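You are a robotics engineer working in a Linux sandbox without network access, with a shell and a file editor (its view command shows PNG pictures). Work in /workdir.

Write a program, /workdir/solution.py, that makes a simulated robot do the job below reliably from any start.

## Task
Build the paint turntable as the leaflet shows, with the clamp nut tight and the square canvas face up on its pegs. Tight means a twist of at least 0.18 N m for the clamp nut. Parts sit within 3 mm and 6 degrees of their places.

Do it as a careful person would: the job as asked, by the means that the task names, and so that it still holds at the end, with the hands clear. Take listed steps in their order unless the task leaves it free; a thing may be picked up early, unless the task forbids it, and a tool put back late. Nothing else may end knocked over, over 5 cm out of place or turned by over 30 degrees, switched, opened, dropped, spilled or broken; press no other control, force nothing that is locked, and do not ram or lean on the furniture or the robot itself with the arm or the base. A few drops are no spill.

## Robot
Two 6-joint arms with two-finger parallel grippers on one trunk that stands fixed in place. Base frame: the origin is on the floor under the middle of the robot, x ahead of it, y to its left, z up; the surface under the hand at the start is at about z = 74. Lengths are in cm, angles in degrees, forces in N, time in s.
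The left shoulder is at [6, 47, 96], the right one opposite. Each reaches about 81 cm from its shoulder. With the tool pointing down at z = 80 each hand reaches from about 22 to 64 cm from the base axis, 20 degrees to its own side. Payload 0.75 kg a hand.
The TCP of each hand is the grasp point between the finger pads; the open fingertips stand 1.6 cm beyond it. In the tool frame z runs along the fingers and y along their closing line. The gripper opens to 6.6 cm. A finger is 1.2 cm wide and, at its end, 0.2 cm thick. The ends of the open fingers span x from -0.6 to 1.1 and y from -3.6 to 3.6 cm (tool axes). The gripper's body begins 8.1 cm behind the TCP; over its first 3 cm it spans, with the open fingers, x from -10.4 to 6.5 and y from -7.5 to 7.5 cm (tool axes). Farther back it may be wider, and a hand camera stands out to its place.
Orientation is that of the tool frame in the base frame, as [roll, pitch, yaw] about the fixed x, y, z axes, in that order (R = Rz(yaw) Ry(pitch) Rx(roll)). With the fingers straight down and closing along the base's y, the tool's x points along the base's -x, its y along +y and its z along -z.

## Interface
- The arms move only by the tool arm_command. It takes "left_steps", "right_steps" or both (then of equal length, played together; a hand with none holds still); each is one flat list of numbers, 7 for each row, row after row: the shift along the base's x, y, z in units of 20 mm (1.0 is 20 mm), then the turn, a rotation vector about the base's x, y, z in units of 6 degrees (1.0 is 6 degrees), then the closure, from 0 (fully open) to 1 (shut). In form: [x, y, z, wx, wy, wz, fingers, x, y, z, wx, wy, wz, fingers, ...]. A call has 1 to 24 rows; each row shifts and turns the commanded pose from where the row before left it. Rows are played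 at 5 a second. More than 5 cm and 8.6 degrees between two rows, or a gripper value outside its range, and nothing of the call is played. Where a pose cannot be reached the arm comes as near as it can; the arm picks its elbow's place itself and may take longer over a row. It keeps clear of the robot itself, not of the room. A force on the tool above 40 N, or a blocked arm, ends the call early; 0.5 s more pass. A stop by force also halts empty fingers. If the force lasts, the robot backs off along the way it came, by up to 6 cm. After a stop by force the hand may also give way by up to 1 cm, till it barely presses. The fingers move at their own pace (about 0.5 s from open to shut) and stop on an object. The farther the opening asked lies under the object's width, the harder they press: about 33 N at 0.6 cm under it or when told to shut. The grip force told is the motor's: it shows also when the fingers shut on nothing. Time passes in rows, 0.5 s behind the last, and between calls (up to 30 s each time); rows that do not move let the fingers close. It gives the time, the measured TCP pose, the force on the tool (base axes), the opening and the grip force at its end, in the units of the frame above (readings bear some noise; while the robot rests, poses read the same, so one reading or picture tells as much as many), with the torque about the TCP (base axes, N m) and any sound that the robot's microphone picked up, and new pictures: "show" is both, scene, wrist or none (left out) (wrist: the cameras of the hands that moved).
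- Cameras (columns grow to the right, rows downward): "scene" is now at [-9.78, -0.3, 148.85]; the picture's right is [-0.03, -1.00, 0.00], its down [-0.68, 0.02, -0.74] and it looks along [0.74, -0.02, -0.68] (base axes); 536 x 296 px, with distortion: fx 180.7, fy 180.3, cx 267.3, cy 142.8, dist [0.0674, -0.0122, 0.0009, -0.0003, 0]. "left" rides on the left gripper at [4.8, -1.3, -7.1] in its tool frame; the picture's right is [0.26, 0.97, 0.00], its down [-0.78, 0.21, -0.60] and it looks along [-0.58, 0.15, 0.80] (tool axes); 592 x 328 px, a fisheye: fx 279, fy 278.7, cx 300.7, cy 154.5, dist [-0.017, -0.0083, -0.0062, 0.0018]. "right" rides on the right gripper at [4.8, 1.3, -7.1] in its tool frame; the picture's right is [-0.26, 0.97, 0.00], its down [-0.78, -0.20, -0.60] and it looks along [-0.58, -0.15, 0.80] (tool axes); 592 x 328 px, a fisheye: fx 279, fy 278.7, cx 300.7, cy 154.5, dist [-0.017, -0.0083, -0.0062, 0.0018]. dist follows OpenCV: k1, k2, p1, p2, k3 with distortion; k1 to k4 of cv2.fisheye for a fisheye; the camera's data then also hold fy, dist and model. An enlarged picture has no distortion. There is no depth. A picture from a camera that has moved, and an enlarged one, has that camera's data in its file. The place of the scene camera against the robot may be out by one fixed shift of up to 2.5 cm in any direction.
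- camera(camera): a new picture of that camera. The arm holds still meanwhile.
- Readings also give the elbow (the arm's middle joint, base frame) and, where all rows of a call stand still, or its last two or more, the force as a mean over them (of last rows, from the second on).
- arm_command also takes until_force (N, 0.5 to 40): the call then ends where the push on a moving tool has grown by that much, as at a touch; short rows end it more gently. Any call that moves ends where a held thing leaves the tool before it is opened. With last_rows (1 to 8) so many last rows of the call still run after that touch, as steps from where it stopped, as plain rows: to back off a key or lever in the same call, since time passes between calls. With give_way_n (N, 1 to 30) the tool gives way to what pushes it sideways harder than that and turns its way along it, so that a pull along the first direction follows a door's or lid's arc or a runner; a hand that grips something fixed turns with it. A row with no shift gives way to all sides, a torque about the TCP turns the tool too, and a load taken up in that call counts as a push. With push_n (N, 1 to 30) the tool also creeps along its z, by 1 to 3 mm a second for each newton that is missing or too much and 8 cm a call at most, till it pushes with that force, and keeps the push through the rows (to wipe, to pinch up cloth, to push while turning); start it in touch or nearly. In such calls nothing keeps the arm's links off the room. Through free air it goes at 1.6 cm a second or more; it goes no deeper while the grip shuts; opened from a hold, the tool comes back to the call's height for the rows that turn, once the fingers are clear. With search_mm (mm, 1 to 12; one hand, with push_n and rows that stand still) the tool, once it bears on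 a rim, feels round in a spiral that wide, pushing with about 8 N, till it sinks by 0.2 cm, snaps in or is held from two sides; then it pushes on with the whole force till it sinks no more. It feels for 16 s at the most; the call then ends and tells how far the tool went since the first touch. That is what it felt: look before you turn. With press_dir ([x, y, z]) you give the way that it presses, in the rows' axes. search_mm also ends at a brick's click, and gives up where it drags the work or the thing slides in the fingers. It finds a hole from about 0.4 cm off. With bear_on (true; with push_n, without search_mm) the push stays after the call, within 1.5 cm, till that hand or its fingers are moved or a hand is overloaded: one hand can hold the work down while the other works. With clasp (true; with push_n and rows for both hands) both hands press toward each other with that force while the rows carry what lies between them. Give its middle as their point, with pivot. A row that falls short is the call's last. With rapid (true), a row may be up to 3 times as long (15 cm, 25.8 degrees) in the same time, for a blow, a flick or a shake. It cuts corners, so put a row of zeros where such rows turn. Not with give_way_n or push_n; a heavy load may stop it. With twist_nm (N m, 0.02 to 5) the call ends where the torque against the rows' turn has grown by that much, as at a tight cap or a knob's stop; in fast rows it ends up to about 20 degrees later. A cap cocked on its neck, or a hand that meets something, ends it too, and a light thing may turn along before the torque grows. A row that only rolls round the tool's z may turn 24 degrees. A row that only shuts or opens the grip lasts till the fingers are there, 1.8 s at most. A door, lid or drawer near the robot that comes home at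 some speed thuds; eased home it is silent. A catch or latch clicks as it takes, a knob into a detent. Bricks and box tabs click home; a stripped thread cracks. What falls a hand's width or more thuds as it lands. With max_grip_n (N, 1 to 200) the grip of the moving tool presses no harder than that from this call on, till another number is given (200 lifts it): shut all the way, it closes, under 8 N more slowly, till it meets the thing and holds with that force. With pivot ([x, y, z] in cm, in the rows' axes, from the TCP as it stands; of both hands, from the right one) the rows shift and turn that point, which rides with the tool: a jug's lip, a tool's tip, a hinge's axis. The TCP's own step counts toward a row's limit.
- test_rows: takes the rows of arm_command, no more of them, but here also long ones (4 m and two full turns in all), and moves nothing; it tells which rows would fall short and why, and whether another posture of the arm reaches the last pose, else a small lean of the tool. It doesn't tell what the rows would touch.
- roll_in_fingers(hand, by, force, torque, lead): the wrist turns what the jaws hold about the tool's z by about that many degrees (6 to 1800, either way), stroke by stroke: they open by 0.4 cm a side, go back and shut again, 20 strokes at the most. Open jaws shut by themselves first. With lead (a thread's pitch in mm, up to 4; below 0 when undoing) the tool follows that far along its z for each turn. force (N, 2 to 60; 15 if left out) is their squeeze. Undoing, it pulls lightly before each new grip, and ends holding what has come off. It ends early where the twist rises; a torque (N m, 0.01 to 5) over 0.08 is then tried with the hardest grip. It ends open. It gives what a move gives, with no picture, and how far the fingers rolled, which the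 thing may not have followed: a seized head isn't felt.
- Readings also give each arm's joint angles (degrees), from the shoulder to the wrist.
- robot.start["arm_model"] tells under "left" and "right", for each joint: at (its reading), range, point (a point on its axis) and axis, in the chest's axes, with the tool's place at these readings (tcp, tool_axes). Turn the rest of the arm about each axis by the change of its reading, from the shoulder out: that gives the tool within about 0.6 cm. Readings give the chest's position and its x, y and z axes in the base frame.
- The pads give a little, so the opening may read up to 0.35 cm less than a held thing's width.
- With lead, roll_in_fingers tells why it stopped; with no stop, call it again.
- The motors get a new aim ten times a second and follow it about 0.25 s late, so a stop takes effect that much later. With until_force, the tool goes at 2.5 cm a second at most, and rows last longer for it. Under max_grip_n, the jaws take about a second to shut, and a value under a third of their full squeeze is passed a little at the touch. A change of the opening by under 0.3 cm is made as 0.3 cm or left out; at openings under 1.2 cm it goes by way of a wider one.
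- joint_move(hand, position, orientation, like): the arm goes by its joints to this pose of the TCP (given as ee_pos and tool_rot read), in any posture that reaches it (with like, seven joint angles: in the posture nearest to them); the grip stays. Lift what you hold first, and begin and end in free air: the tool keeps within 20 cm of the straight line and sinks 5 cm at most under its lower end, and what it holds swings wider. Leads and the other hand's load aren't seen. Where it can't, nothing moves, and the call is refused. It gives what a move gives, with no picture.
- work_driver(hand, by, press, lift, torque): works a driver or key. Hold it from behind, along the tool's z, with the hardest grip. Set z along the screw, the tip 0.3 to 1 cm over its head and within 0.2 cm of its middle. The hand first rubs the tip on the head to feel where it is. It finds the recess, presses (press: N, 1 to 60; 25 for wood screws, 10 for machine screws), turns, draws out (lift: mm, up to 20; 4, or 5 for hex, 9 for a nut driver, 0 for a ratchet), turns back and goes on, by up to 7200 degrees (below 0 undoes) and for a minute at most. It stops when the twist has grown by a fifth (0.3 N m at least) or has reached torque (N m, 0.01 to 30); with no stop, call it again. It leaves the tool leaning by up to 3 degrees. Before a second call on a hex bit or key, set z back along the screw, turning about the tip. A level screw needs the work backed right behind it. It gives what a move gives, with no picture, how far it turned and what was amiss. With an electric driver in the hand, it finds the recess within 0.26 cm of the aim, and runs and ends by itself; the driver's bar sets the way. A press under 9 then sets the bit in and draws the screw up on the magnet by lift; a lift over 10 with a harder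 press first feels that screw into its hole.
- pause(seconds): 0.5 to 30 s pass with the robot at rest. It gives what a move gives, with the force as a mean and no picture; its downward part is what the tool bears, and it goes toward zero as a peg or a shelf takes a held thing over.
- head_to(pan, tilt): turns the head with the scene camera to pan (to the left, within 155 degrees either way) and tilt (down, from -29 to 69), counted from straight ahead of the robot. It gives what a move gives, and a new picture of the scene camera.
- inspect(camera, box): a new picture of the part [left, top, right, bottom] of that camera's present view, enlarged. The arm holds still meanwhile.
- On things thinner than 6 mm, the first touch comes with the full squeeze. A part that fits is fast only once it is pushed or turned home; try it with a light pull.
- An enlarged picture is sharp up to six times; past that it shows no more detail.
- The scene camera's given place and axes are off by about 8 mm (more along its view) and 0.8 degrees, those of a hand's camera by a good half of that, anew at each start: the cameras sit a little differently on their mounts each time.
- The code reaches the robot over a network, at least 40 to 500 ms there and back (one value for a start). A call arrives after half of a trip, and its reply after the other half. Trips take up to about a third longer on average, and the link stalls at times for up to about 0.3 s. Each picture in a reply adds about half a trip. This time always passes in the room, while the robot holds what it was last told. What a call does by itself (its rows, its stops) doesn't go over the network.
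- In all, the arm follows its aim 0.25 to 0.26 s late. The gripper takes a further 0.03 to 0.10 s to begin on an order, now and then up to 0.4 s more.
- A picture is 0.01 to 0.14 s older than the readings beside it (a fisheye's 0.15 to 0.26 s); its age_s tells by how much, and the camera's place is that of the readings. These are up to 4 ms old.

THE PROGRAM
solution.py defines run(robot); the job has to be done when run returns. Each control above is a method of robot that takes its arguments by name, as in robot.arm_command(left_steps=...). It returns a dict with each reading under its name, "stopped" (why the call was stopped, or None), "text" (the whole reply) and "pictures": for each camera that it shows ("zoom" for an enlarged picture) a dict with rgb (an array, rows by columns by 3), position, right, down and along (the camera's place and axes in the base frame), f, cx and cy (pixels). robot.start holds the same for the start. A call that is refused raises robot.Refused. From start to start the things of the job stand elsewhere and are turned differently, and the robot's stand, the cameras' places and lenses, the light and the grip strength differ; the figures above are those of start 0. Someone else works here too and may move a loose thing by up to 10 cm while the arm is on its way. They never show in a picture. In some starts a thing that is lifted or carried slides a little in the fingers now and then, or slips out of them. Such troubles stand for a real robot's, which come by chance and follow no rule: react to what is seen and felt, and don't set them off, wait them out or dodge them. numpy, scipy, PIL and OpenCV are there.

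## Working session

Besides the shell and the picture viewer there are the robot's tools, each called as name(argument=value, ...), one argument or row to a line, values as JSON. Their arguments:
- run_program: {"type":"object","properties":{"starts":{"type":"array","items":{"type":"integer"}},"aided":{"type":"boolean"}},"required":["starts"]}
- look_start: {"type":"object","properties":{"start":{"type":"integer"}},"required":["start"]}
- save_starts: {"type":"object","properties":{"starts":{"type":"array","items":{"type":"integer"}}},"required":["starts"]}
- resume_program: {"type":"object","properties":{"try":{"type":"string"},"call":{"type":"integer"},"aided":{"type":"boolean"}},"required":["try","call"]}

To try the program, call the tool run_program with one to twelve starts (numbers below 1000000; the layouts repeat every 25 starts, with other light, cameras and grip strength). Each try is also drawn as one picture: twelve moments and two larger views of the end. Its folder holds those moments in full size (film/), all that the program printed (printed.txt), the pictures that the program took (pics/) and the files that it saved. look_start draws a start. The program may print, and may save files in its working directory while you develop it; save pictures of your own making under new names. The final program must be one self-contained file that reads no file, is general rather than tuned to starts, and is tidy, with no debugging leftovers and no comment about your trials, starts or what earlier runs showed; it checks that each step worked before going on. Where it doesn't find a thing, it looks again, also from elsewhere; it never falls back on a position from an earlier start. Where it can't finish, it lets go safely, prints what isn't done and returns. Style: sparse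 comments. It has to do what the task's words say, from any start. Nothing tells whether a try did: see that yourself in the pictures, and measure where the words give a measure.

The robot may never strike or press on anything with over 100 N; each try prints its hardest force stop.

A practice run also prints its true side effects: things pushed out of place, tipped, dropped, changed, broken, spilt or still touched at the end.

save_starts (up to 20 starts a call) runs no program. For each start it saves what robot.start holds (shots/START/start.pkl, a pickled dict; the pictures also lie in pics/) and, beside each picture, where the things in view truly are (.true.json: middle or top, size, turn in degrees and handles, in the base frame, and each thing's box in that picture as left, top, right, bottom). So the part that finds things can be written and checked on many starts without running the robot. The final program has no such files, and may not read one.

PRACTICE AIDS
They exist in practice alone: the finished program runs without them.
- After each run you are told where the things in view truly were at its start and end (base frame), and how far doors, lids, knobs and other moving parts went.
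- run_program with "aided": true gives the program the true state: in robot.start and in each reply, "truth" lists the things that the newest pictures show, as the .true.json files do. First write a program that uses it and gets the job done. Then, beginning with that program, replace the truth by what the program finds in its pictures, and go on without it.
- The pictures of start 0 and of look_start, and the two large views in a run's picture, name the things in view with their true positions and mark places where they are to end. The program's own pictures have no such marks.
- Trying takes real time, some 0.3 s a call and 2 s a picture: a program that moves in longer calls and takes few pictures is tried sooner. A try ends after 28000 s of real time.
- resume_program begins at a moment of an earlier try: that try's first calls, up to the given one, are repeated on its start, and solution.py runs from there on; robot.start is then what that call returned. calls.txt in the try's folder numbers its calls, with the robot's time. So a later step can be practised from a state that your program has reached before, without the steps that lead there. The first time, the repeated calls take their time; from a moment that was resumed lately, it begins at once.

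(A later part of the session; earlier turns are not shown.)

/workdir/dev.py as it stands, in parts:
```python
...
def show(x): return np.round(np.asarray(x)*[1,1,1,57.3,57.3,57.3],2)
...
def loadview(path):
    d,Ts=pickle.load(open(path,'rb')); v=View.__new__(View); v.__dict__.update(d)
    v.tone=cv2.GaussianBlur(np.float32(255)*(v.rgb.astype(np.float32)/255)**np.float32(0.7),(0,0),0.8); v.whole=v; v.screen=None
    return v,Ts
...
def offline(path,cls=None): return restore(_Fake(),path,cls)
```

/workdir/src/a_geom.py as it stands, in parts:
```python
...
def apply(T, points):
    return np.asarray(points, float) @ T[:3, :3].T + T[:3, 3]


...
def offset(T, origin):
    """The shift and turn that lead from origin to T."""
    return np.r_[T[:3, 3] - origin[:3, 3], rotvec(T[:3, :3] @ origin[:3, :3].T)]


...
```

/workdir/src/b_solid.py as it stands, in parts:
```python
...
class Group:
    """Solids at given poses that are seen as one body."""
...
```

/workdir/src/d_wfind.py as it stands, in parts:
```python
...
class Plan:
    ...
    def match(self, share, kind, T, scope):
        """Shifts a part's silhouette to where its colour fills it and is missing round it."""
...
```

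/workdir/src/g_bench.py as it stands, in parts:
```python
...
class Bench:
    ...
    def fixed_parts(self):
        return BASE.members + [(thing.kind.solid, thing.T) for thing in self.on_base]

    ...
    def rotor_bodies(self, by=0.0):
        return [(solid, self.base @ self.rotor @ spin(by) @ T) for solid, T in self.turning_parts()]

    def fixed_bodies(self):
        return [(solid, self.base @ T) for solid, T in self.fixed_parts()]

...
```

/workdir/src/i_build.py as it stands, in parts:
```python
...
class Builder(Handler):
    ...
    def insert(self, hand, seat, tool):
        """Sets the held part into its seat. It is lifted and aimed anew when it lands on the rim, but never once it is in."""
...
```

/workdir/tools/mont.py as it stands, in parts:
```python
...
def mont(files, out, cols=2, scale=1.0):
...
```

View /workdir/tmp/m.png

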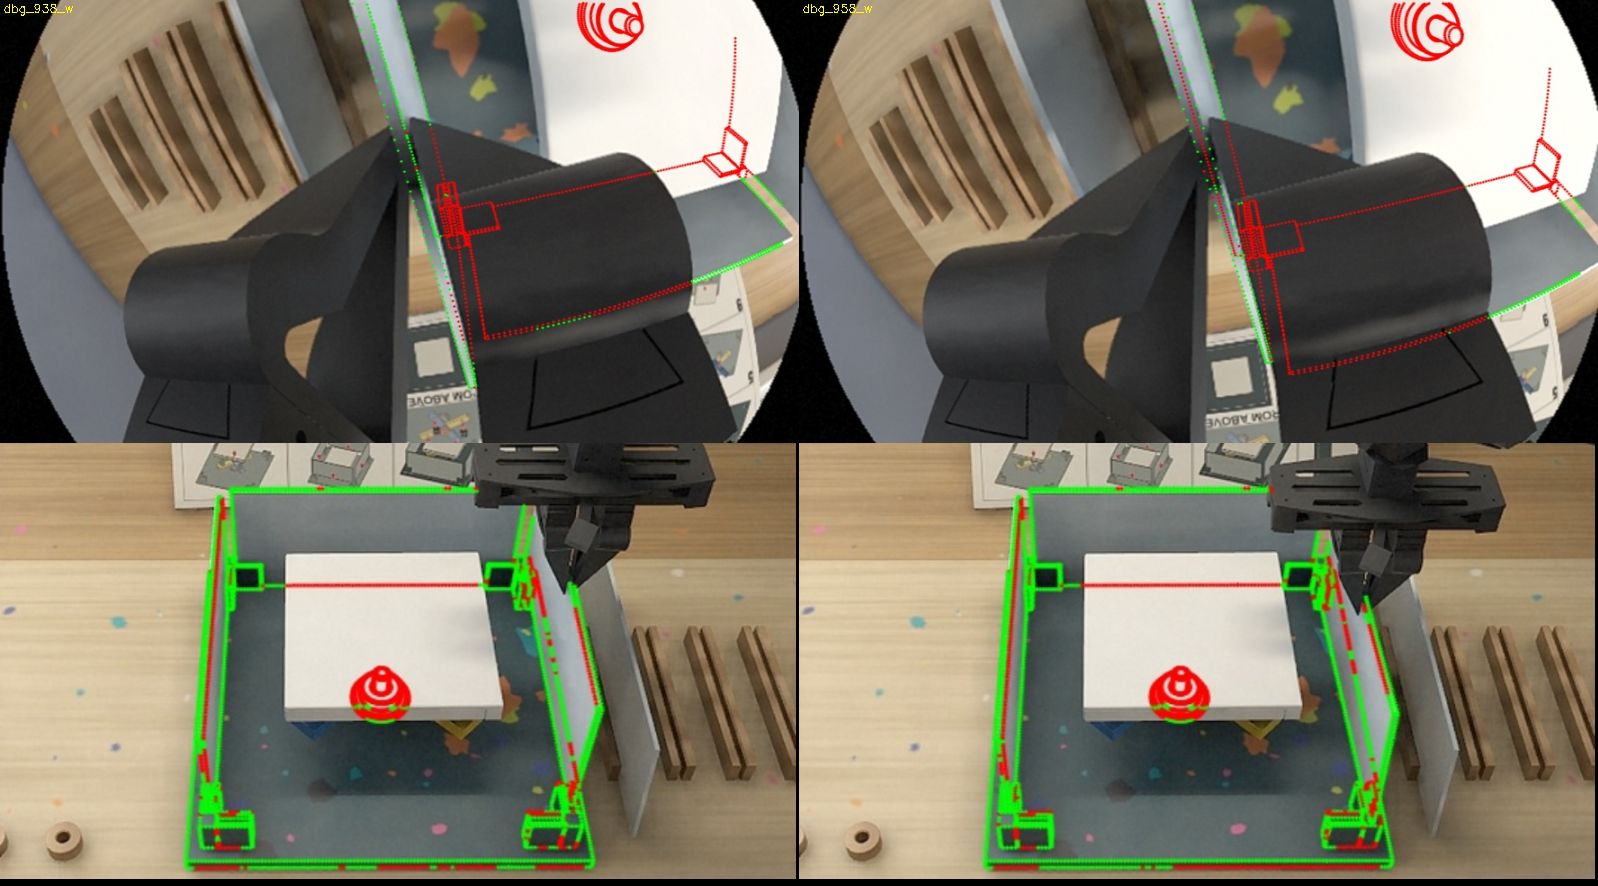

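```bash
cd /workdir && cat > tmp/wv.py <<'EOF'
import sys,re; sys.path.insert(0,'/workdir')
from dev import *
for s,bx,by in ((0,45.8,-4),(1,45.8,-9),(6,45.8,-4)):
    d=f'/workdir/runs/067_start{s}/'
    states=[]
    for k in range(9,13):
        if os.path.exists(d+f'state_s{k}.pkl'): b=offline(d+f'state_s{k}.pkl',Job); states.append(b)
    for l in open(d+'printed.txt'):
        m=re.match(r' \* (\d+)  wall (\[.*?\]) \S+ gap \S+ (.*)',l)
        if not m: continue
        n=int(m[1]); tr=eval(m[3])[-1]
        b=[x for x in states if x.robot.n<n][-1]
        v,(T,base)=loadview(d+f'view_{n}_.pkl')
        body=Group(b.fixed_parts()); b.ground.base=base
        f=Fit([v],body,base,[0.5,0.5,0.01,0.0005,0.0005,0.02],(5,3),screen=Group([(WALL_MODEL,T)]+b.rotor_bodies()))
        scr=Group(b.rotor_bodies()+b.fixed_bodies())
        g=Fit([v],WALL_MODEL,T,[1,1,1,0.01,0.01,0.01],(5,3,3),screen=scr)
        true=np.array(tr[0])-[bx,by,BOARD]
        print(s,n,'old',apply(inv(base)@T,WALL.middle)-true,'head',apply(inv(f.T)@g.T,WALL.middle)-true,'%.2f'%g.score,np.sqrt(np.diag(g.cov))[:3],'base-anchor',show(offset(base,b.anchor)))
EOF
python tmp/wv.py
```

```text
0 862 old [0.17 0.04 0.01] head [-0.01  0.04  0.16] 0.82 [0.12 0.04 0.12] base-anchor [-0.24  0.   -0.09 -0.12  0.1   0.32]
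0 867 old [-0.16  0.08  0.21] head [-0.    0.08  0.08] 0.78 [0.13 0.04 0.13] base-anchor [0.   0.   0.   0.   0.   0.03]
0 884 old [-0.25  0.02  0.35] head [-0.04  0.02  0.15] 0.81 [0.13 0.04 0.14] base-anchor [ 0.01 -0.01  0.    0.    0.    0.03]
0 900 old [ 0.12 -0.    0.17] head [ 0.32  0.06 -0.2 ] 0.68 [0.34 0.04 0.37] base-anchor [ 0.   -0.16 -0.05 -0.05  0.05 -0.19]
0 904 old [-0.11  0.22  0.3 ] head [-0.25  0.06  0.41] 0.67 [0.36 0.04 0.4 ] base-anchor [ 0.01 -0.53 -0.16 -0.16 -0.02  0.02]
0 918 old [0.01 0.02 0.07] head [ 0.13  0.05 -0.12] 0.65 [0.31 0.04 0.36] base-anchor [ 0.   -0.12 -0.05 -0.05  0.04 -0.11]
0 934 old [ 0.44 -0.15 -0.37] head [ 0.32 -0.09 -0.26] 0.71 [0.36 0.12 0.43] base-anchor [-0.07 -0.1  -0.14 -0.15 -0.43 -0.26]
0 938 old [ 0.49 -0.2  -0.48] head [ 0.3  -0.12 -0.22] 0.68 [0.31 0.1  0.35] base-anchor [-0.04 -0.06 -0.11  0.01 -0.24 -0.19]
0 958 old [ 0.61 -0.2  -0.55] head [ 0.69 -0.22 -0.65] 0.67 [0.39 0.12 0.44] base-anchor [-0.   -0.04 -0.17 -0.16  0.21  0.01]
0 978 old [0.09 0.02 0.03] head [0.07 0.02 0.05] 0.83 [0.07 0.03 0.11] base-anchor [-0.17  0.19 -0.21  0.03 -0.03  0.28]
0 983 old [0.07 0.05 0.05] head [0.05 0.05 0.07] 0.90 [0.07 0.03 0.1 ] base-anchor [-0.23  0.13 -0.15  0.03  0.11  0.12]
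0 1000 old [-0.05 -0.01  0.15] head [-0.   -0.01  0.07] 0.87 [0.08 0.04 0.12] base-anchor [-0.17  0.02 -0.1   0.17  0.15 -0.08]
1 719 old [-0.02 -0.01  0.09] head [ 0.02 -0.01  0.05] 0.85 [0.12 0.04 0.13] base-anchor [-0.01  0.    0.    0.    0.    0.01]
1 722 old [0.04 0.02 0.12] head [0.03 0.02 0.08] 0.73 [0.13 0.04 0.14] base-anchor [-0.01  0.    0.    0.    0.    0.01]
1 733 old [0.11 0.02 0.1 ] head [0.08 0.03 0.11] 0.76 [0.13 0.04 0.14] base-anchor [-0.  0.  0.  0.  0. -0.]
1 749 old [-0.12 -0.04  0.25] head [-0.4  -0.04  0.06] 0.54 [0.5  0.05 0.56] base-anchor [-0.   -0.17 -0.06  0.02 -0.   -0.2 ]
1 752 old [-0.08 -0.11  0.3 ] head [ 0.23 -0.02 -0.28] 0.56 [0.35 0.04 0.42] base-anchor [-0.01 -0.18 -0.03 -0.02  0.03 -0.2 ]
1 764 old [-0.15 -0.05  0.36] head [-0.33 -0.01  0.35] 0.58 [0.33 0.04 0.41] base-anchor [-0.   -0.14 -0.03 -0.02  0.03 -0.17]
1 768 old [-0.19 -0.11  0.49] head [-0.2  -0.03  0.01] 0.58 [0.36 0.04 0.42] base-anchor [-0.   -0.17 -0.03 -0.02  0.02 -0.13]
1 775 old [-0.22 -0.07  0.43] head [-0.4  -0.04  0.54] 0.58 [0.34 0.04 0.41] base-anchor [-0.01 -0.14 -0.03 -0.02  0.02 -0.16]
1 779 old [-0.28 -0.05  0.66] head [0.05 0.02 0.04] 0.57 [0.38 0.04 0.49] base-anchor [-0.04 -0.18 -0.08 -0.06  0.07 -0.16]
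1 793 old [-0.33 -0.12  0.62] head [ 0.05 -0.06 -0.05] 0.58 [0.36 0.04 0.43] base-anchor [-0.   -0.17 -0.03 -0.02  0.02 -0.15]
1 800 old [-0.44 -0.16  0.79] head [-0.65 -0.14  1.11] 0.57 [0.36 0.04 0.44] base-anchor [ 0.   -0.16 -0.11 -0.22  0.11 -0.09]
1 814 old [-0.43 -0.12  0.71] head [-0.3  -0.08  0.48] 0.59 [0.48 0.06 0.72] base-anchor [-0.01 -0.15 -0.03 -0.02  0.02 -0.18]
1 818 old [-0.47 -0.17  0.82] head [-0.39 -0.12  0.6 ] 0.57 [0.48 0.06 0.72] base-anchor [-0.   -0.16 -0.03 -0.02  0.03 -0.18]
1 832 old [-0.43 -0.12  0.83] head [-0.34 -0.04  0.65] 0.58 [0.47 0.06 0.71] base-anchor [ 0.01 -0.15 -0.03 -0.02  0.02 -0.17]
1 835 old [-0.39 -0.11  0.75] head [-0.4  -0.03  0.78] 0.56 [0.46 0.06 0.69] base-anchor [ 0.02 -0.16 -0.03 -0.03  0.03 -0.2 ]
1 847 old [-0.31 -0.2   0.66] head [-0.21 -0.09  0.48] 0.57 [0.45 0.06 0.67] base-anchor [ 0.02 -0.12 -0.03 -0.02  0.02 -0.15]
1 856 old [-0.21 -0.08  0.51] head [-0.19 -0.06  0.44] 0.60 [0.46 0.06 0.69] base-anchor [ 0.01 -0.2  -0.04 -0.03  0.01 -0.13]
1 863 old [-0.23 -0.12  0.3 ] head [-0.5  -0.07  0.1 ] 0.62 [0.41 0.05 0.5 ] base-anchor [-0.06 -0.11 -0.11  0.05 -0.05 -0.2 ]
6 748 old [-0.11  0.05  0.17] head [-0.01  0.05  0.09] 0.86 [0.13 0.03 0.12] base-anchor [-0.01  0.   -0.   -0.01  0.    0.03]
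6 751 old [-0.06  0.03  0.18] head [0.02 0.03 0.07] 0.80 [0.13 0.03 0.14] base-anchor [ 0.   -0.    0.    0.    0.    0.01]
6 756 old [-0.06  0.05  0.15] head [-0.01  0.04  0.14] 0.81 [0.13 0.04 0.14] base-anchor [ 0.01 -0.    0.    0.    0.    0.01]
6 773 old [ 0.15 -0.    0.08] head [ 0.16  0.06 -0.07] 0.65 [0.42 0.09 0.53] base-anchor [-0.01 -0.21 -0.06 -0.06  0.04 -0.16]
6 778 old [ 0.04 -0.01  0.1 ] head [-0.04 -0.02  0.22] 0.68 [0.36 0.07 0.43] base-anchor [-0.   -0.23 -0.08 -0.08  0.05 -0.19]
6 783 old [-0.04  0.02  0.05] head [ 0.11  0.05 -0.11] 0.66 [0.34 0.06 0.4 ] base-anchor [-0.01 -0.21 -0.07 -0.08  0.06 -0.19]
6 798 old [ 0.17 -0.   -0.11] head [ 0.15  0.05 -0.04] 0.70 [0.42 0.12 0.53] base-anchor [ 0.11 -0.23  0.    0.14  0.46 -0.23]
6 802 old [ 0.39 -0.04 -0.4 ] head [ 0.28  0.02 -0.19] 0.67 [0.33 0.08 0.38] base-anchor [ 0.1  -0.19  0.08  0.1  -0.04 -0.2 ]
6 822 old [ 0.65 -0.17 -0.62] head [ 0.51 -0.09 -0.41] 0.66 [0.47 0.12 0.59] base-anchor [ 0.11 -0.14 -0.02 -0.01  0.33 -0.17]
6 842 old [-0.07  0.11  0.17] head [-0.03  0.1   0.12] 0.85 [0.07 0.03 0.1 ] base-anchor [-0.11  0.22  0.06  0.35  0.26 -0.08]
6 846 old [-0.1   0.08  0.22] head [-0.    0.07  0.06] 0.88 [0.07 0.03 0.11] base-anchor [-0.05  0.02  0.1   0.25  0.24 -0.14]
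6 862 old [-0.01  0.03  0.06] head [ 0.04  0.03 -0.02] 0.87 [0.08 0.04 0.13] base-anchor [-0.08  0.04  0.04  0.37 -0.03 -0.08]
```

```bash
cd /workdir && python - <<'EOF'
from tools.mont import mont
import cv2,glob
d='runs/067_start0/'
fs=[f for f in sorted(glob.glob(d+'pics/*_right.png')) if 480<int(f.split('/')[-1].split('_')[0])<680]
print([f[-14:] for f in fs])
mont(fs[:9],'tmp/m.png',3,0.75)
EOF
for s in 1 6; do grep -v '^witness' runs/067_start$s/printed.txt | grep -A45 'checkpoint s6' | grep -E 'crank|nut' | cut -c1-60 | awk '/crank/{printf "%.2f ",$4; next}{print; }' ; done;  grep -v '^witness' runs/067_start6/printed.txt | sed -n '/checkpoint s7/,/checkpoint s9/p' | cut -c1-150
```

```text
['/497_right.png', '/498_right.png', '/512_right.png', '/531_right.png', '/541_right.png', '/574_right.png', '/614_right.png', '/646_right.png', '/676_right.png']
   sight_part 407 clamp nut h 0.79 tilt 0.9 score 0.50[([45.
0.00 0.00 0.00 0.00 0.00 0.00 0.00    sight_part 422 clamp nut h 0.57 tilt 0.3 score 0.54[([45.
0.00 0.00 0.00 0.00 0.00 0.00 0.00    sight_part 434 clamp nut h 0.35 tilt 0.1 score 0.70[([45.
0.00 0.00 0.00 0.00 0.00    sight_part 446 clamp nut h 0.20 tilt 0.2 score 0.67[([45.
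0.00    sight_part 453 clamp nut h 0.16 tilt 0.3 score 0.58[([45.
0.03 -0.01 0.06    sight_part 478 clamp nut h 0.07 tilt 0.3 score 0.70[([45.
0.03 0.38    sight_part 500 clamp nut h 0.12 tilt 0.7 score 0.50[([45.
   sight_part 432 clamp nut h 0.78 tilt 1.7 score 0.44[([45.
0.00 0.00 0.00 0.00 0.00 0.00 0.00    sight_part 447 clamp nut h 0.57 tilt 0.2 score 0.59[([45.
0.00 0.00 0.00 0.00 0.00 0.00 0.00    sight_part 459 clamp nut h 0.36 tilt 0.1 score 0.76[([45.
0.00 0.00 0.00 0.00 0.00 0.00    sight_part 469 clamp nut h 0.16 tilt 0.5 score 0.66[([45.
-0.04 0.05 -0.01    sight_part 491 clamp nut h 0.07 tilt 0.3 score 0.67[([45.
0.09 0.31    sight_part 516 clamp nut h 0.09 tilt 0.2 score 0.60[([45.
## checkpoint s7 call 516 clock 893.2
leg peg left lean 10 [-0.06  0.    3.34] True 0.0 [41.75  1.58 80.57]
   spot 520 peg False 0.72[47.14 15.36 74.82] 0.4s
   spot 520 peg True 0.57[55.01 14.16 75.8 ] 0.4s
leg peg left lean 10 [-0.06  0.    3.34] True 0.0 [41.75  1.58 80.57]
   spot 523 peg True 0.77[48.78 33.06 74.86] 0.3s
   spot 525 peg True 0.71[48.74 32.6  74.92] 0.3s
 * 534  peg [-0.13  0.1   2.72  0.99 -0.64  0.  ] 0.65 gap 2.23 [([41.9, 1.3, 85.3], -135.0, 1)]
 * 537  peg [-0.02  0.    1.58  1.14 -0.59  0.  ] 0.66 gap 2.23 [([42.0, 1.2, 84.1], -134.0, 1)]
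 * 547  peg [ 0.05 -0.01  0.33  0.13 -1.01 -0.  ] 0.68 gap 2.23 [([42.0, 1.3, 82.9], -134.0, 1)]
   sight_part 551 peg h -0.12 tilt 0.6 score 0.64[([42.1, 1.2, 82.4], -134.0, 0)] 2.3s
leg peg left lean 10 [-0.06  0.    3.34] True 90.0 [41.83  1.47 80.4 ]
shove 90.0 right 0.8235987755982987 16
leg peg left lean 10 [-0.06  0.    3.34] True 0.0 [41.76  1.2  80.41]
   spot 562 peg True 0.80[27.71 19.39 73.92] 0.5s
   spot 565 peg True 0.64[27.22 18.83 73.92] 0.5s
 * 573  peg [-0.22 -0.17  2.14  0.23  0.39  0.  ] 0.64 gap 2.23 [([41.8, 1.0, 84.7], 45.0, 1), ([40.6, -7.8, 82.4], -43.0, 0)]
 * 576  peg [-0.02  0.01  1.34  0.38 -0.43  0.  ] 0.68 gap 2.23 [([42.0, 1.2, 83.9], 45.0, 1), ([40.6, -7.8, 82.4], -43.0, 0)]
 * 586  peg [ 0.04 -0.02  0.17 -0.14 -1.07 -0.  ] 0.69 gap 2.23 [([42.0, 1.2, 82.7], 45.0, 1), ([40.6, -7.8, 82.4], -43.0, 0)]
   sight_part 590 peg h -0.12 tilt 0.6 score 0.66[([42.0, 1.2, 82.4], 45.0, 0)] 2.3s
leg peg left lean 18 [-0.2   0.    3.33] True 45.0 [46.53  2.61 80.43]
shove 45.0 left 1.381721597467888 22
leg peg left lean 18 [-0.2   0.    3.33] True 0.0 [46.46  2.48 80.47]
   spot 599 peg True 0.76[26.9  36.17 73.92] 0.5s
   spot 601 peg True 0.76[26.9  36.17 74.01] 0.4s
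 * 611  peg [ 0.29  0.04  1.78  0.72 -1.19  0.01] 0.36 gap 2.23 [([39.4, -3.0, 82.4], 89.0, 0), ([46.8, 2.4, 84.4], 87.0, 2)]
 * 615  peg [-0.32  0.17  1.46  1.38  2.08  0.01] 0.69 gap 2.23 [([39.4, -3.0, 82.4], 89.0, 0), ([46.5, 2.4, 84.0], 87.0, 2)]
 * 619  peg [-0.   -0.    0.31 -1.3  -0.58 -0.01] 0.68 gap 2.23 [([46.6, 2.4, 82.8], 89.0, 2)]
   sight_part 623 peg h -0.07 tilt 0.4 score 0.68[([46.6, 2.3, 82.4], 89.0, 0)] 2.4s
route 11.950218184603981 66
leg peg left lean 0 [-1.    0.    2.45] False 0.0 [48.46 28.35 76.06]
   spot 627 peg True 0.73[54.28 14.4  75.89] 0.2s
   spot 629 peg True 0.67[54.23 14.41 75.79] 0.3s
leg peg left lean 50 [-0.69  0.    3.07] True 90.0 [46.36  2.67 80.37]
shove 90.0 right 2.6034572817809924 3
leg peg left lean 50 [-0.69  0.    3.07] True 0.0 [45.89  2.62 80.31]
   spot 656 peg True 0.77[48.44 27.87 75.81] 0.3s
   spot 658 peg True 0.76[48.45 27.89 75.86] 0.3s
 * 667  peg [-0.31 -0.36  2.31  0.64  4.14  0.01] 0.53 gap 2.23 [([45.9, 2.0, 84.8], 74.0, 1), ([39.4, -3.5, 82.4], -177.0, 0), ([52.1, -4.4, 82.4], 1
 * 671  peg [ 0.17  0.02  1.57 -0.22 -3.24 -0.02] 0.63 gap 2.23 [([46.2, 2.5, 84.0], 74.0, 3), ([39.4, -3.5, 82.4], -177.0, 0), ([52.1, -4.4, 82.4], 1
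 * 682  peg [ 0.03  0.06  0.35 -0.27 -0.21 -0.  ] 0.65 gap 2.23 [([45.9, 2.5, 82.8], 74.0, 1), ([39.4, -3.8, 82.4], -175.0, 0), ([52.1, -4.1, 82.5], 1
   sight_part 686 peg h -0.05 tilt 1.2 score 0.77[([46.0, 2.4, 82.4], 74.0, 0)] 3.0s
shove -42.68557336741474 right 0.8077576301961686 22
shove 5.7765960826094345 right 0.893411945678072 33
shove -7.4674685089842745 right 0.8241107510394139 31
   sight_built 704 peg [ 0.02  0.05 -0.18  0.94  1.94  0.03] score 0.86[([50.5, 0.4, 82.4], 28.0, 0)] 0.1s
   sight_built 704 peg [ 0.08 -0.01 -0.01  0.19 -0.22  0.01] score 0.82[([41.5, 0.7, 82.4], 136.0, 0)] 0.1s
   sight_built 704 peg [-0.01  0.01 -0.01  0.46 -0.99  0.02] score 0.24[] 0.1s
   sight_built 704 peg [ 0.07  0.   -0.02  0.35  0.06  0.  ] score 0.82[([50.2, -8.7, 82.4], 60.0, 0)] 0.1s
## checkpoint s8 call 704 clock 1254.6
leg canvas right lean 81 [ 2.11 -7.4   0.83] True 0.0 [45.52 -3.69 84.51]
   spot 706 canvas True 0.87[ 45.33 -42.38  82.45] 0.1s
   spot 708 canvas True 0.84[ 45.38 -42.48  82.39] 0.1s
head sees 0.94 [-0.15  0.59 -0.13  0.01  0.    0.04]
 * 717  canvas [-0.09  0.48  3.44  0.08  0.71  1.21] 0.77 gap 1.62 [([45.8, -3.6, 88.9], 179.0, 10)]
head sees 0.93 [-0.2   0.61 -0.1   0.01 -0.    0.06]
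 * 720  canvas [-0.01 -0.01  1.58  0.09  0.1  -0.05] 0.69 gap 1.62 [([45.9, -4.1, 87.0], 178.0, 9)]
head sees 0.70 [-0.3   0.51 -0.03 -0.01 -0.    0.04]
 * 728  canvas [-0.03 -0.4  -0.11 -1.98  0.51 -2.16] 0.64 gap 1.62 [([45.9, -4.2, 85.3], 178.0, 9)]
   sight_built 737 canvas [ 0.04 -0.11 -0.21  0.01  0.1  -0.01] score 0.98[([45.6, -4.2, 84.4], 177.0, 0)] 0.1s
## checkpoint s9 call 737 clock 1316.8
```

View /workdir/tmp/m.png

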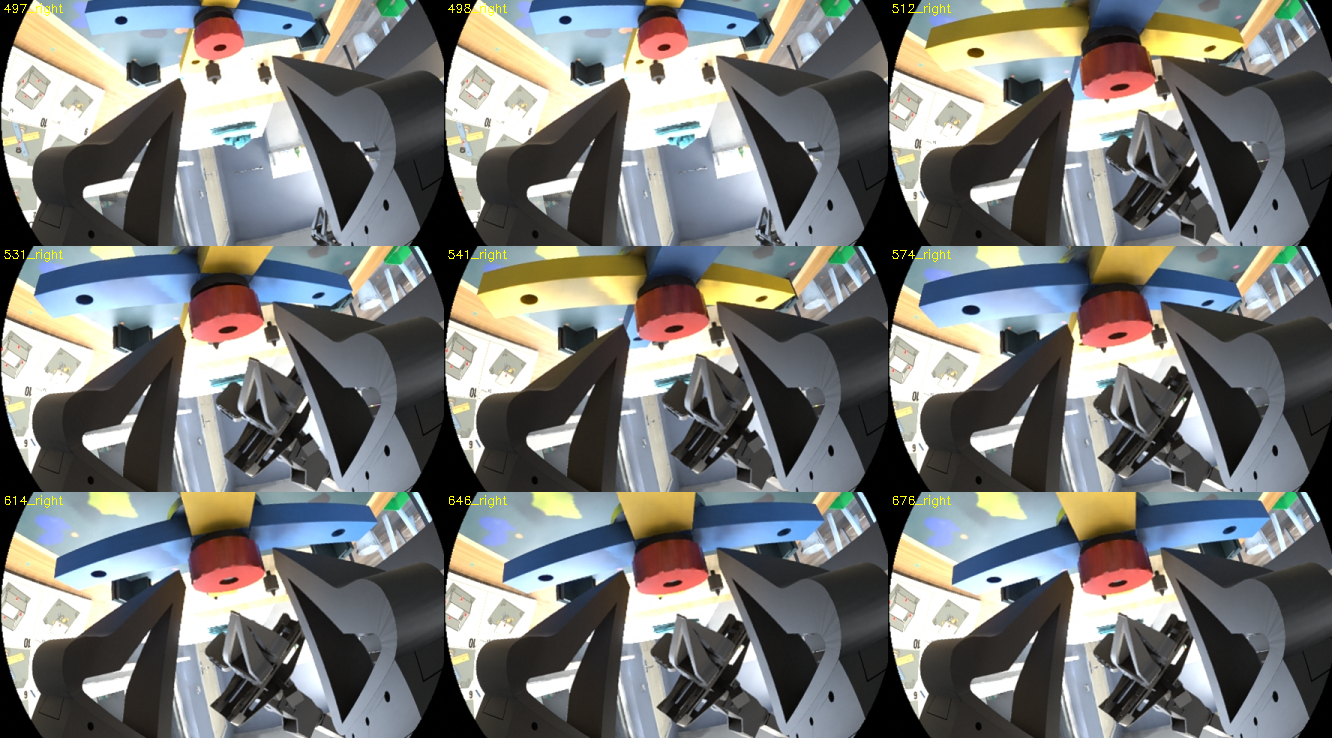

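```bash
cd /workdir && python - <<'EOF'
from dev import *
b=offline('runs/067_start0/state_s6.pkl',Job)
for n in (448,461,479,488,520,559,590,619,624,638,655):
    v,(T,)=loadview(f'runs/067_start0/view_{n}_sight.pkl'); print(n,show(offset(T,b.anchor)))
for s in (0,1,6):
  for k in (0,2,5,7,8,9):
    b=offline(f'runs/067_start{s}/state_s{k}.pkl',Job); print(s,k,'L',b.left.friction.state.T.ravel()/DEG,'R',b.right.friction.state.T.ravel()/DEG)
EOF
grep -h 'canvas \[' runs/067_start1/printed.txt | cut -c1-150
```

```text
448 [-0.12  0.07  7.96  0.71 -1.22 63.51]
461 [ -0.13   0.05   7.71   0.85  -0.33 -24.19]
479 [  -0.15    0.07    7.5     0.95    0.58 -114.66]
488 [ -0.16   0.1    7.31   1.05  -0.24 -27.23]
520 [  -0.16    0.06    7.23    1.01    0.56 -115.51]
559 [ -0.2   -0.04   7.2   -0.47  -0.98 172.98]
590 [-0.17  0.01  7.17  0.27 -0.9  85.26]
619 [  0.28  -0.13   8.24  -0.21  -0.41 -24.66]
624 [-0.12  0.08  7.16  0.39 -1.53 88.  ]
638 [-0.2  -0.02  7.2   0.48 -1.04 88.  ]
655 [-0.21 -0.01  7.21  0.41 -1.1  97.34]
0 0 L [-0.07 -0.65 -0.55  0.42 -0.47 -0.68  0.08  0.79  0.14  0.09  0.16  0.11] R [-0.46 -0.5   0.4  -0.22 -0.56  0.07  0.1   0.23  0.31  0.12  0.14  0.11]
0 2 L [-0.27 -0.97  0.02 -0.71 -1.13  0.38  0.08  1.07  0.4   0.28  0.18  0.38] R [-0.23 -0.39  0.33 -0.18 -0.16  0.32  0.08  0.42  0.14  0.09  0.08  0.11]
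0 5 L [-0.41 -0.66 -0.58 -0.56 -0.06  0.4   0.08  1.04  0.35  0.12  0.17  0.18] R [-0.23 -0.39  0.33 -0.18 -0.16  0.32  0.08  0.42  0.14  0.09  0.08  0.11]
0 7 L [-0.57 -1.26  1.29 -0.61  0.12 -0.67  0.08  0.41  0.26  0.27  0.17  0.2 ] R [ 0.13 -1.41  0.24  0.22 -0.44  0.1   0.08  0.8   0.39  0.13  0.1   0.15]
0 8 L [-0.2  -0.48  0.29 -0.73  0.26 -0.31  0.09  0.7   0.28  0.18  0.13  0.25] R [-0.14 -0.58  0.39  0.02 -0.23  0.53  0.1   0.27  0.31  0.13  0.11  0.17]
0 9 L [-0.2  -0.48  0.29 -0.73  0.26 -0.31  0.09  0.7   0.28  0.18  0.13  0.25] R [ 0.11 -0.28  0.06 -0.07 -0.17  0.68  0.1   0.5   0.54  0.18  0.2   0.2 ]
1 0 L [-0.11 -0.    0.19  0.01 -0.52 -0.35  0.08  0.93  0.44  0.09  0.12  0.1 ] R [ 0.04 -1.02 -0.36 -0.16 -0.18  0.35  0.1   0.95  0.36  0.15  0.13  0.13]
1 2 L [-0.1  -0.89 -0.75  0.56 -0.27 -0.87  0.12  1.17  0.48  0.18  0.18  0.19] R [-0.11 -0.02  0.23 -0.12 -0.52  0.09  0.1   0.78  0.37  0.16  0.14  0.12]
1 5 L [ 0.2  -0.04 -0.21  0.04 -0.4   0.09  0.16  0.4   0.38  0.13  0.18  0.08] R [ 0.05 -0.78 -0.6   0.01 -0.21  0.17  0.08  1.01  0.44  0.17  0.22  0.19]
1 7 L [-0.72 -0.14 -0.07  0.4  -0.33 -0.28  0.12  0.08  0.18  0.16  0.2   0.1 ] R [ 0.03 -0.95 -0.25  0.22 -0.16  0.15  0.08  0.77  0.23  0.15  0.19  0.13]
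1 8 L [-0.3   0.96 -1.08  0.16  0.22  0.07  0.08  0.9   0.44  0.18  0.1   0.17] R [ 0.16  0.1  -1.22  0.04  0.58  0.61  0.08  0.48  0.34  0.13  0.27  0.09]
1 9 L [-0.3   0.96 -1.08  0.16  0.22  0.07  0.08  0.9   0.44  0.18  0.1   0.17] R [-0.04  0.04 -1.82  0.11  0.51  0.14  0.09  0.15  0.61  0.14  0.28  0.1 ]
6 0 L [-0.04 -0.35 -0.83  0.68 -0.15 -0.89  0.08  0.4   0.43  0.11  0.14  0.09] R [ 0.38 -0.46  0.18 -0.31 -0.54  0.51  0.17  0.32  0.33  0.13  0.14  0.14]
6 2 L [-0.05 -1.24  0.1  -0.27 -1.05 -0.08  0.09  0.82  0.44  0.16  0.12  0.15] R [-0.1  -0.49  0.17  0.08 -0.24  0.2   0.08  0.42  0.1   0.14  0.17  0.11]
6 5 L [-0.14 -1.29  0.16  0.27 -0.73 -0.5   0.08  0.89  0.24  0.12  0.22  0.12] R [-0.1  -0.49  0.17  0.08 -0.24  0.2   0.08  0.42  0.1   0.14  0.17  0.11]
6 7 L [ 0.18 -0.19  0.26  0.12 -0.55 -0.15  0.09  0.48  0.37  0.09  0.16  0.1 ] R [ 0.02 -1.2   0.06  0.56 -0.39 -0.29  0.08  0.86  0.21  0.16  0.15  0.14]
6 8 L [ 0.21 -0.06  0.65  0.27 -0.76  0.03  0.14  0.95  0.35  0.16  0.1   0.21] R [ 0.05 -0.11 -0.27 -0.24 -0.34  0.31  0.08  0.78  0.55  0.17  0.14  0.13]
6 9 L [ 0.21 -0.06  0.65  0.27 -0.76  0.03  0.14  0.95  0.35  0.16  0.1   0.21] R [-0.11 -0.47  0.35  0.17 -0.71 -0.13  0.13  0.64  0.43  0.12  0.2   0.18]
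 * 684  canvas [-0.22  0.63  3.77  0.91  0.04  0.07] 0.74 gap 1.61 [([45.7, -8.5, 89.2], 178.0, 9)]
 * 687  canvas [-0.06 -0.05  1.65  0.15  0.08 -0.11] 0.67 gap 1.61 [([45.9, -9.1, 87.0], 177.0, 9)]
 * 699  canvas [ 0.04  0.18  0.23 -0.12  0.02  0.02] 0.56 gap 1.61 [([46.0, -8.9, 85.6], 178.0, 9)]
   sight_built 708 canvas [ 0.02  0.15 -0.25 -0.13  0.06  0.02] score 0.98[([45.6, -8.9, 84.4], 177.0, 0)] 0.1s
```

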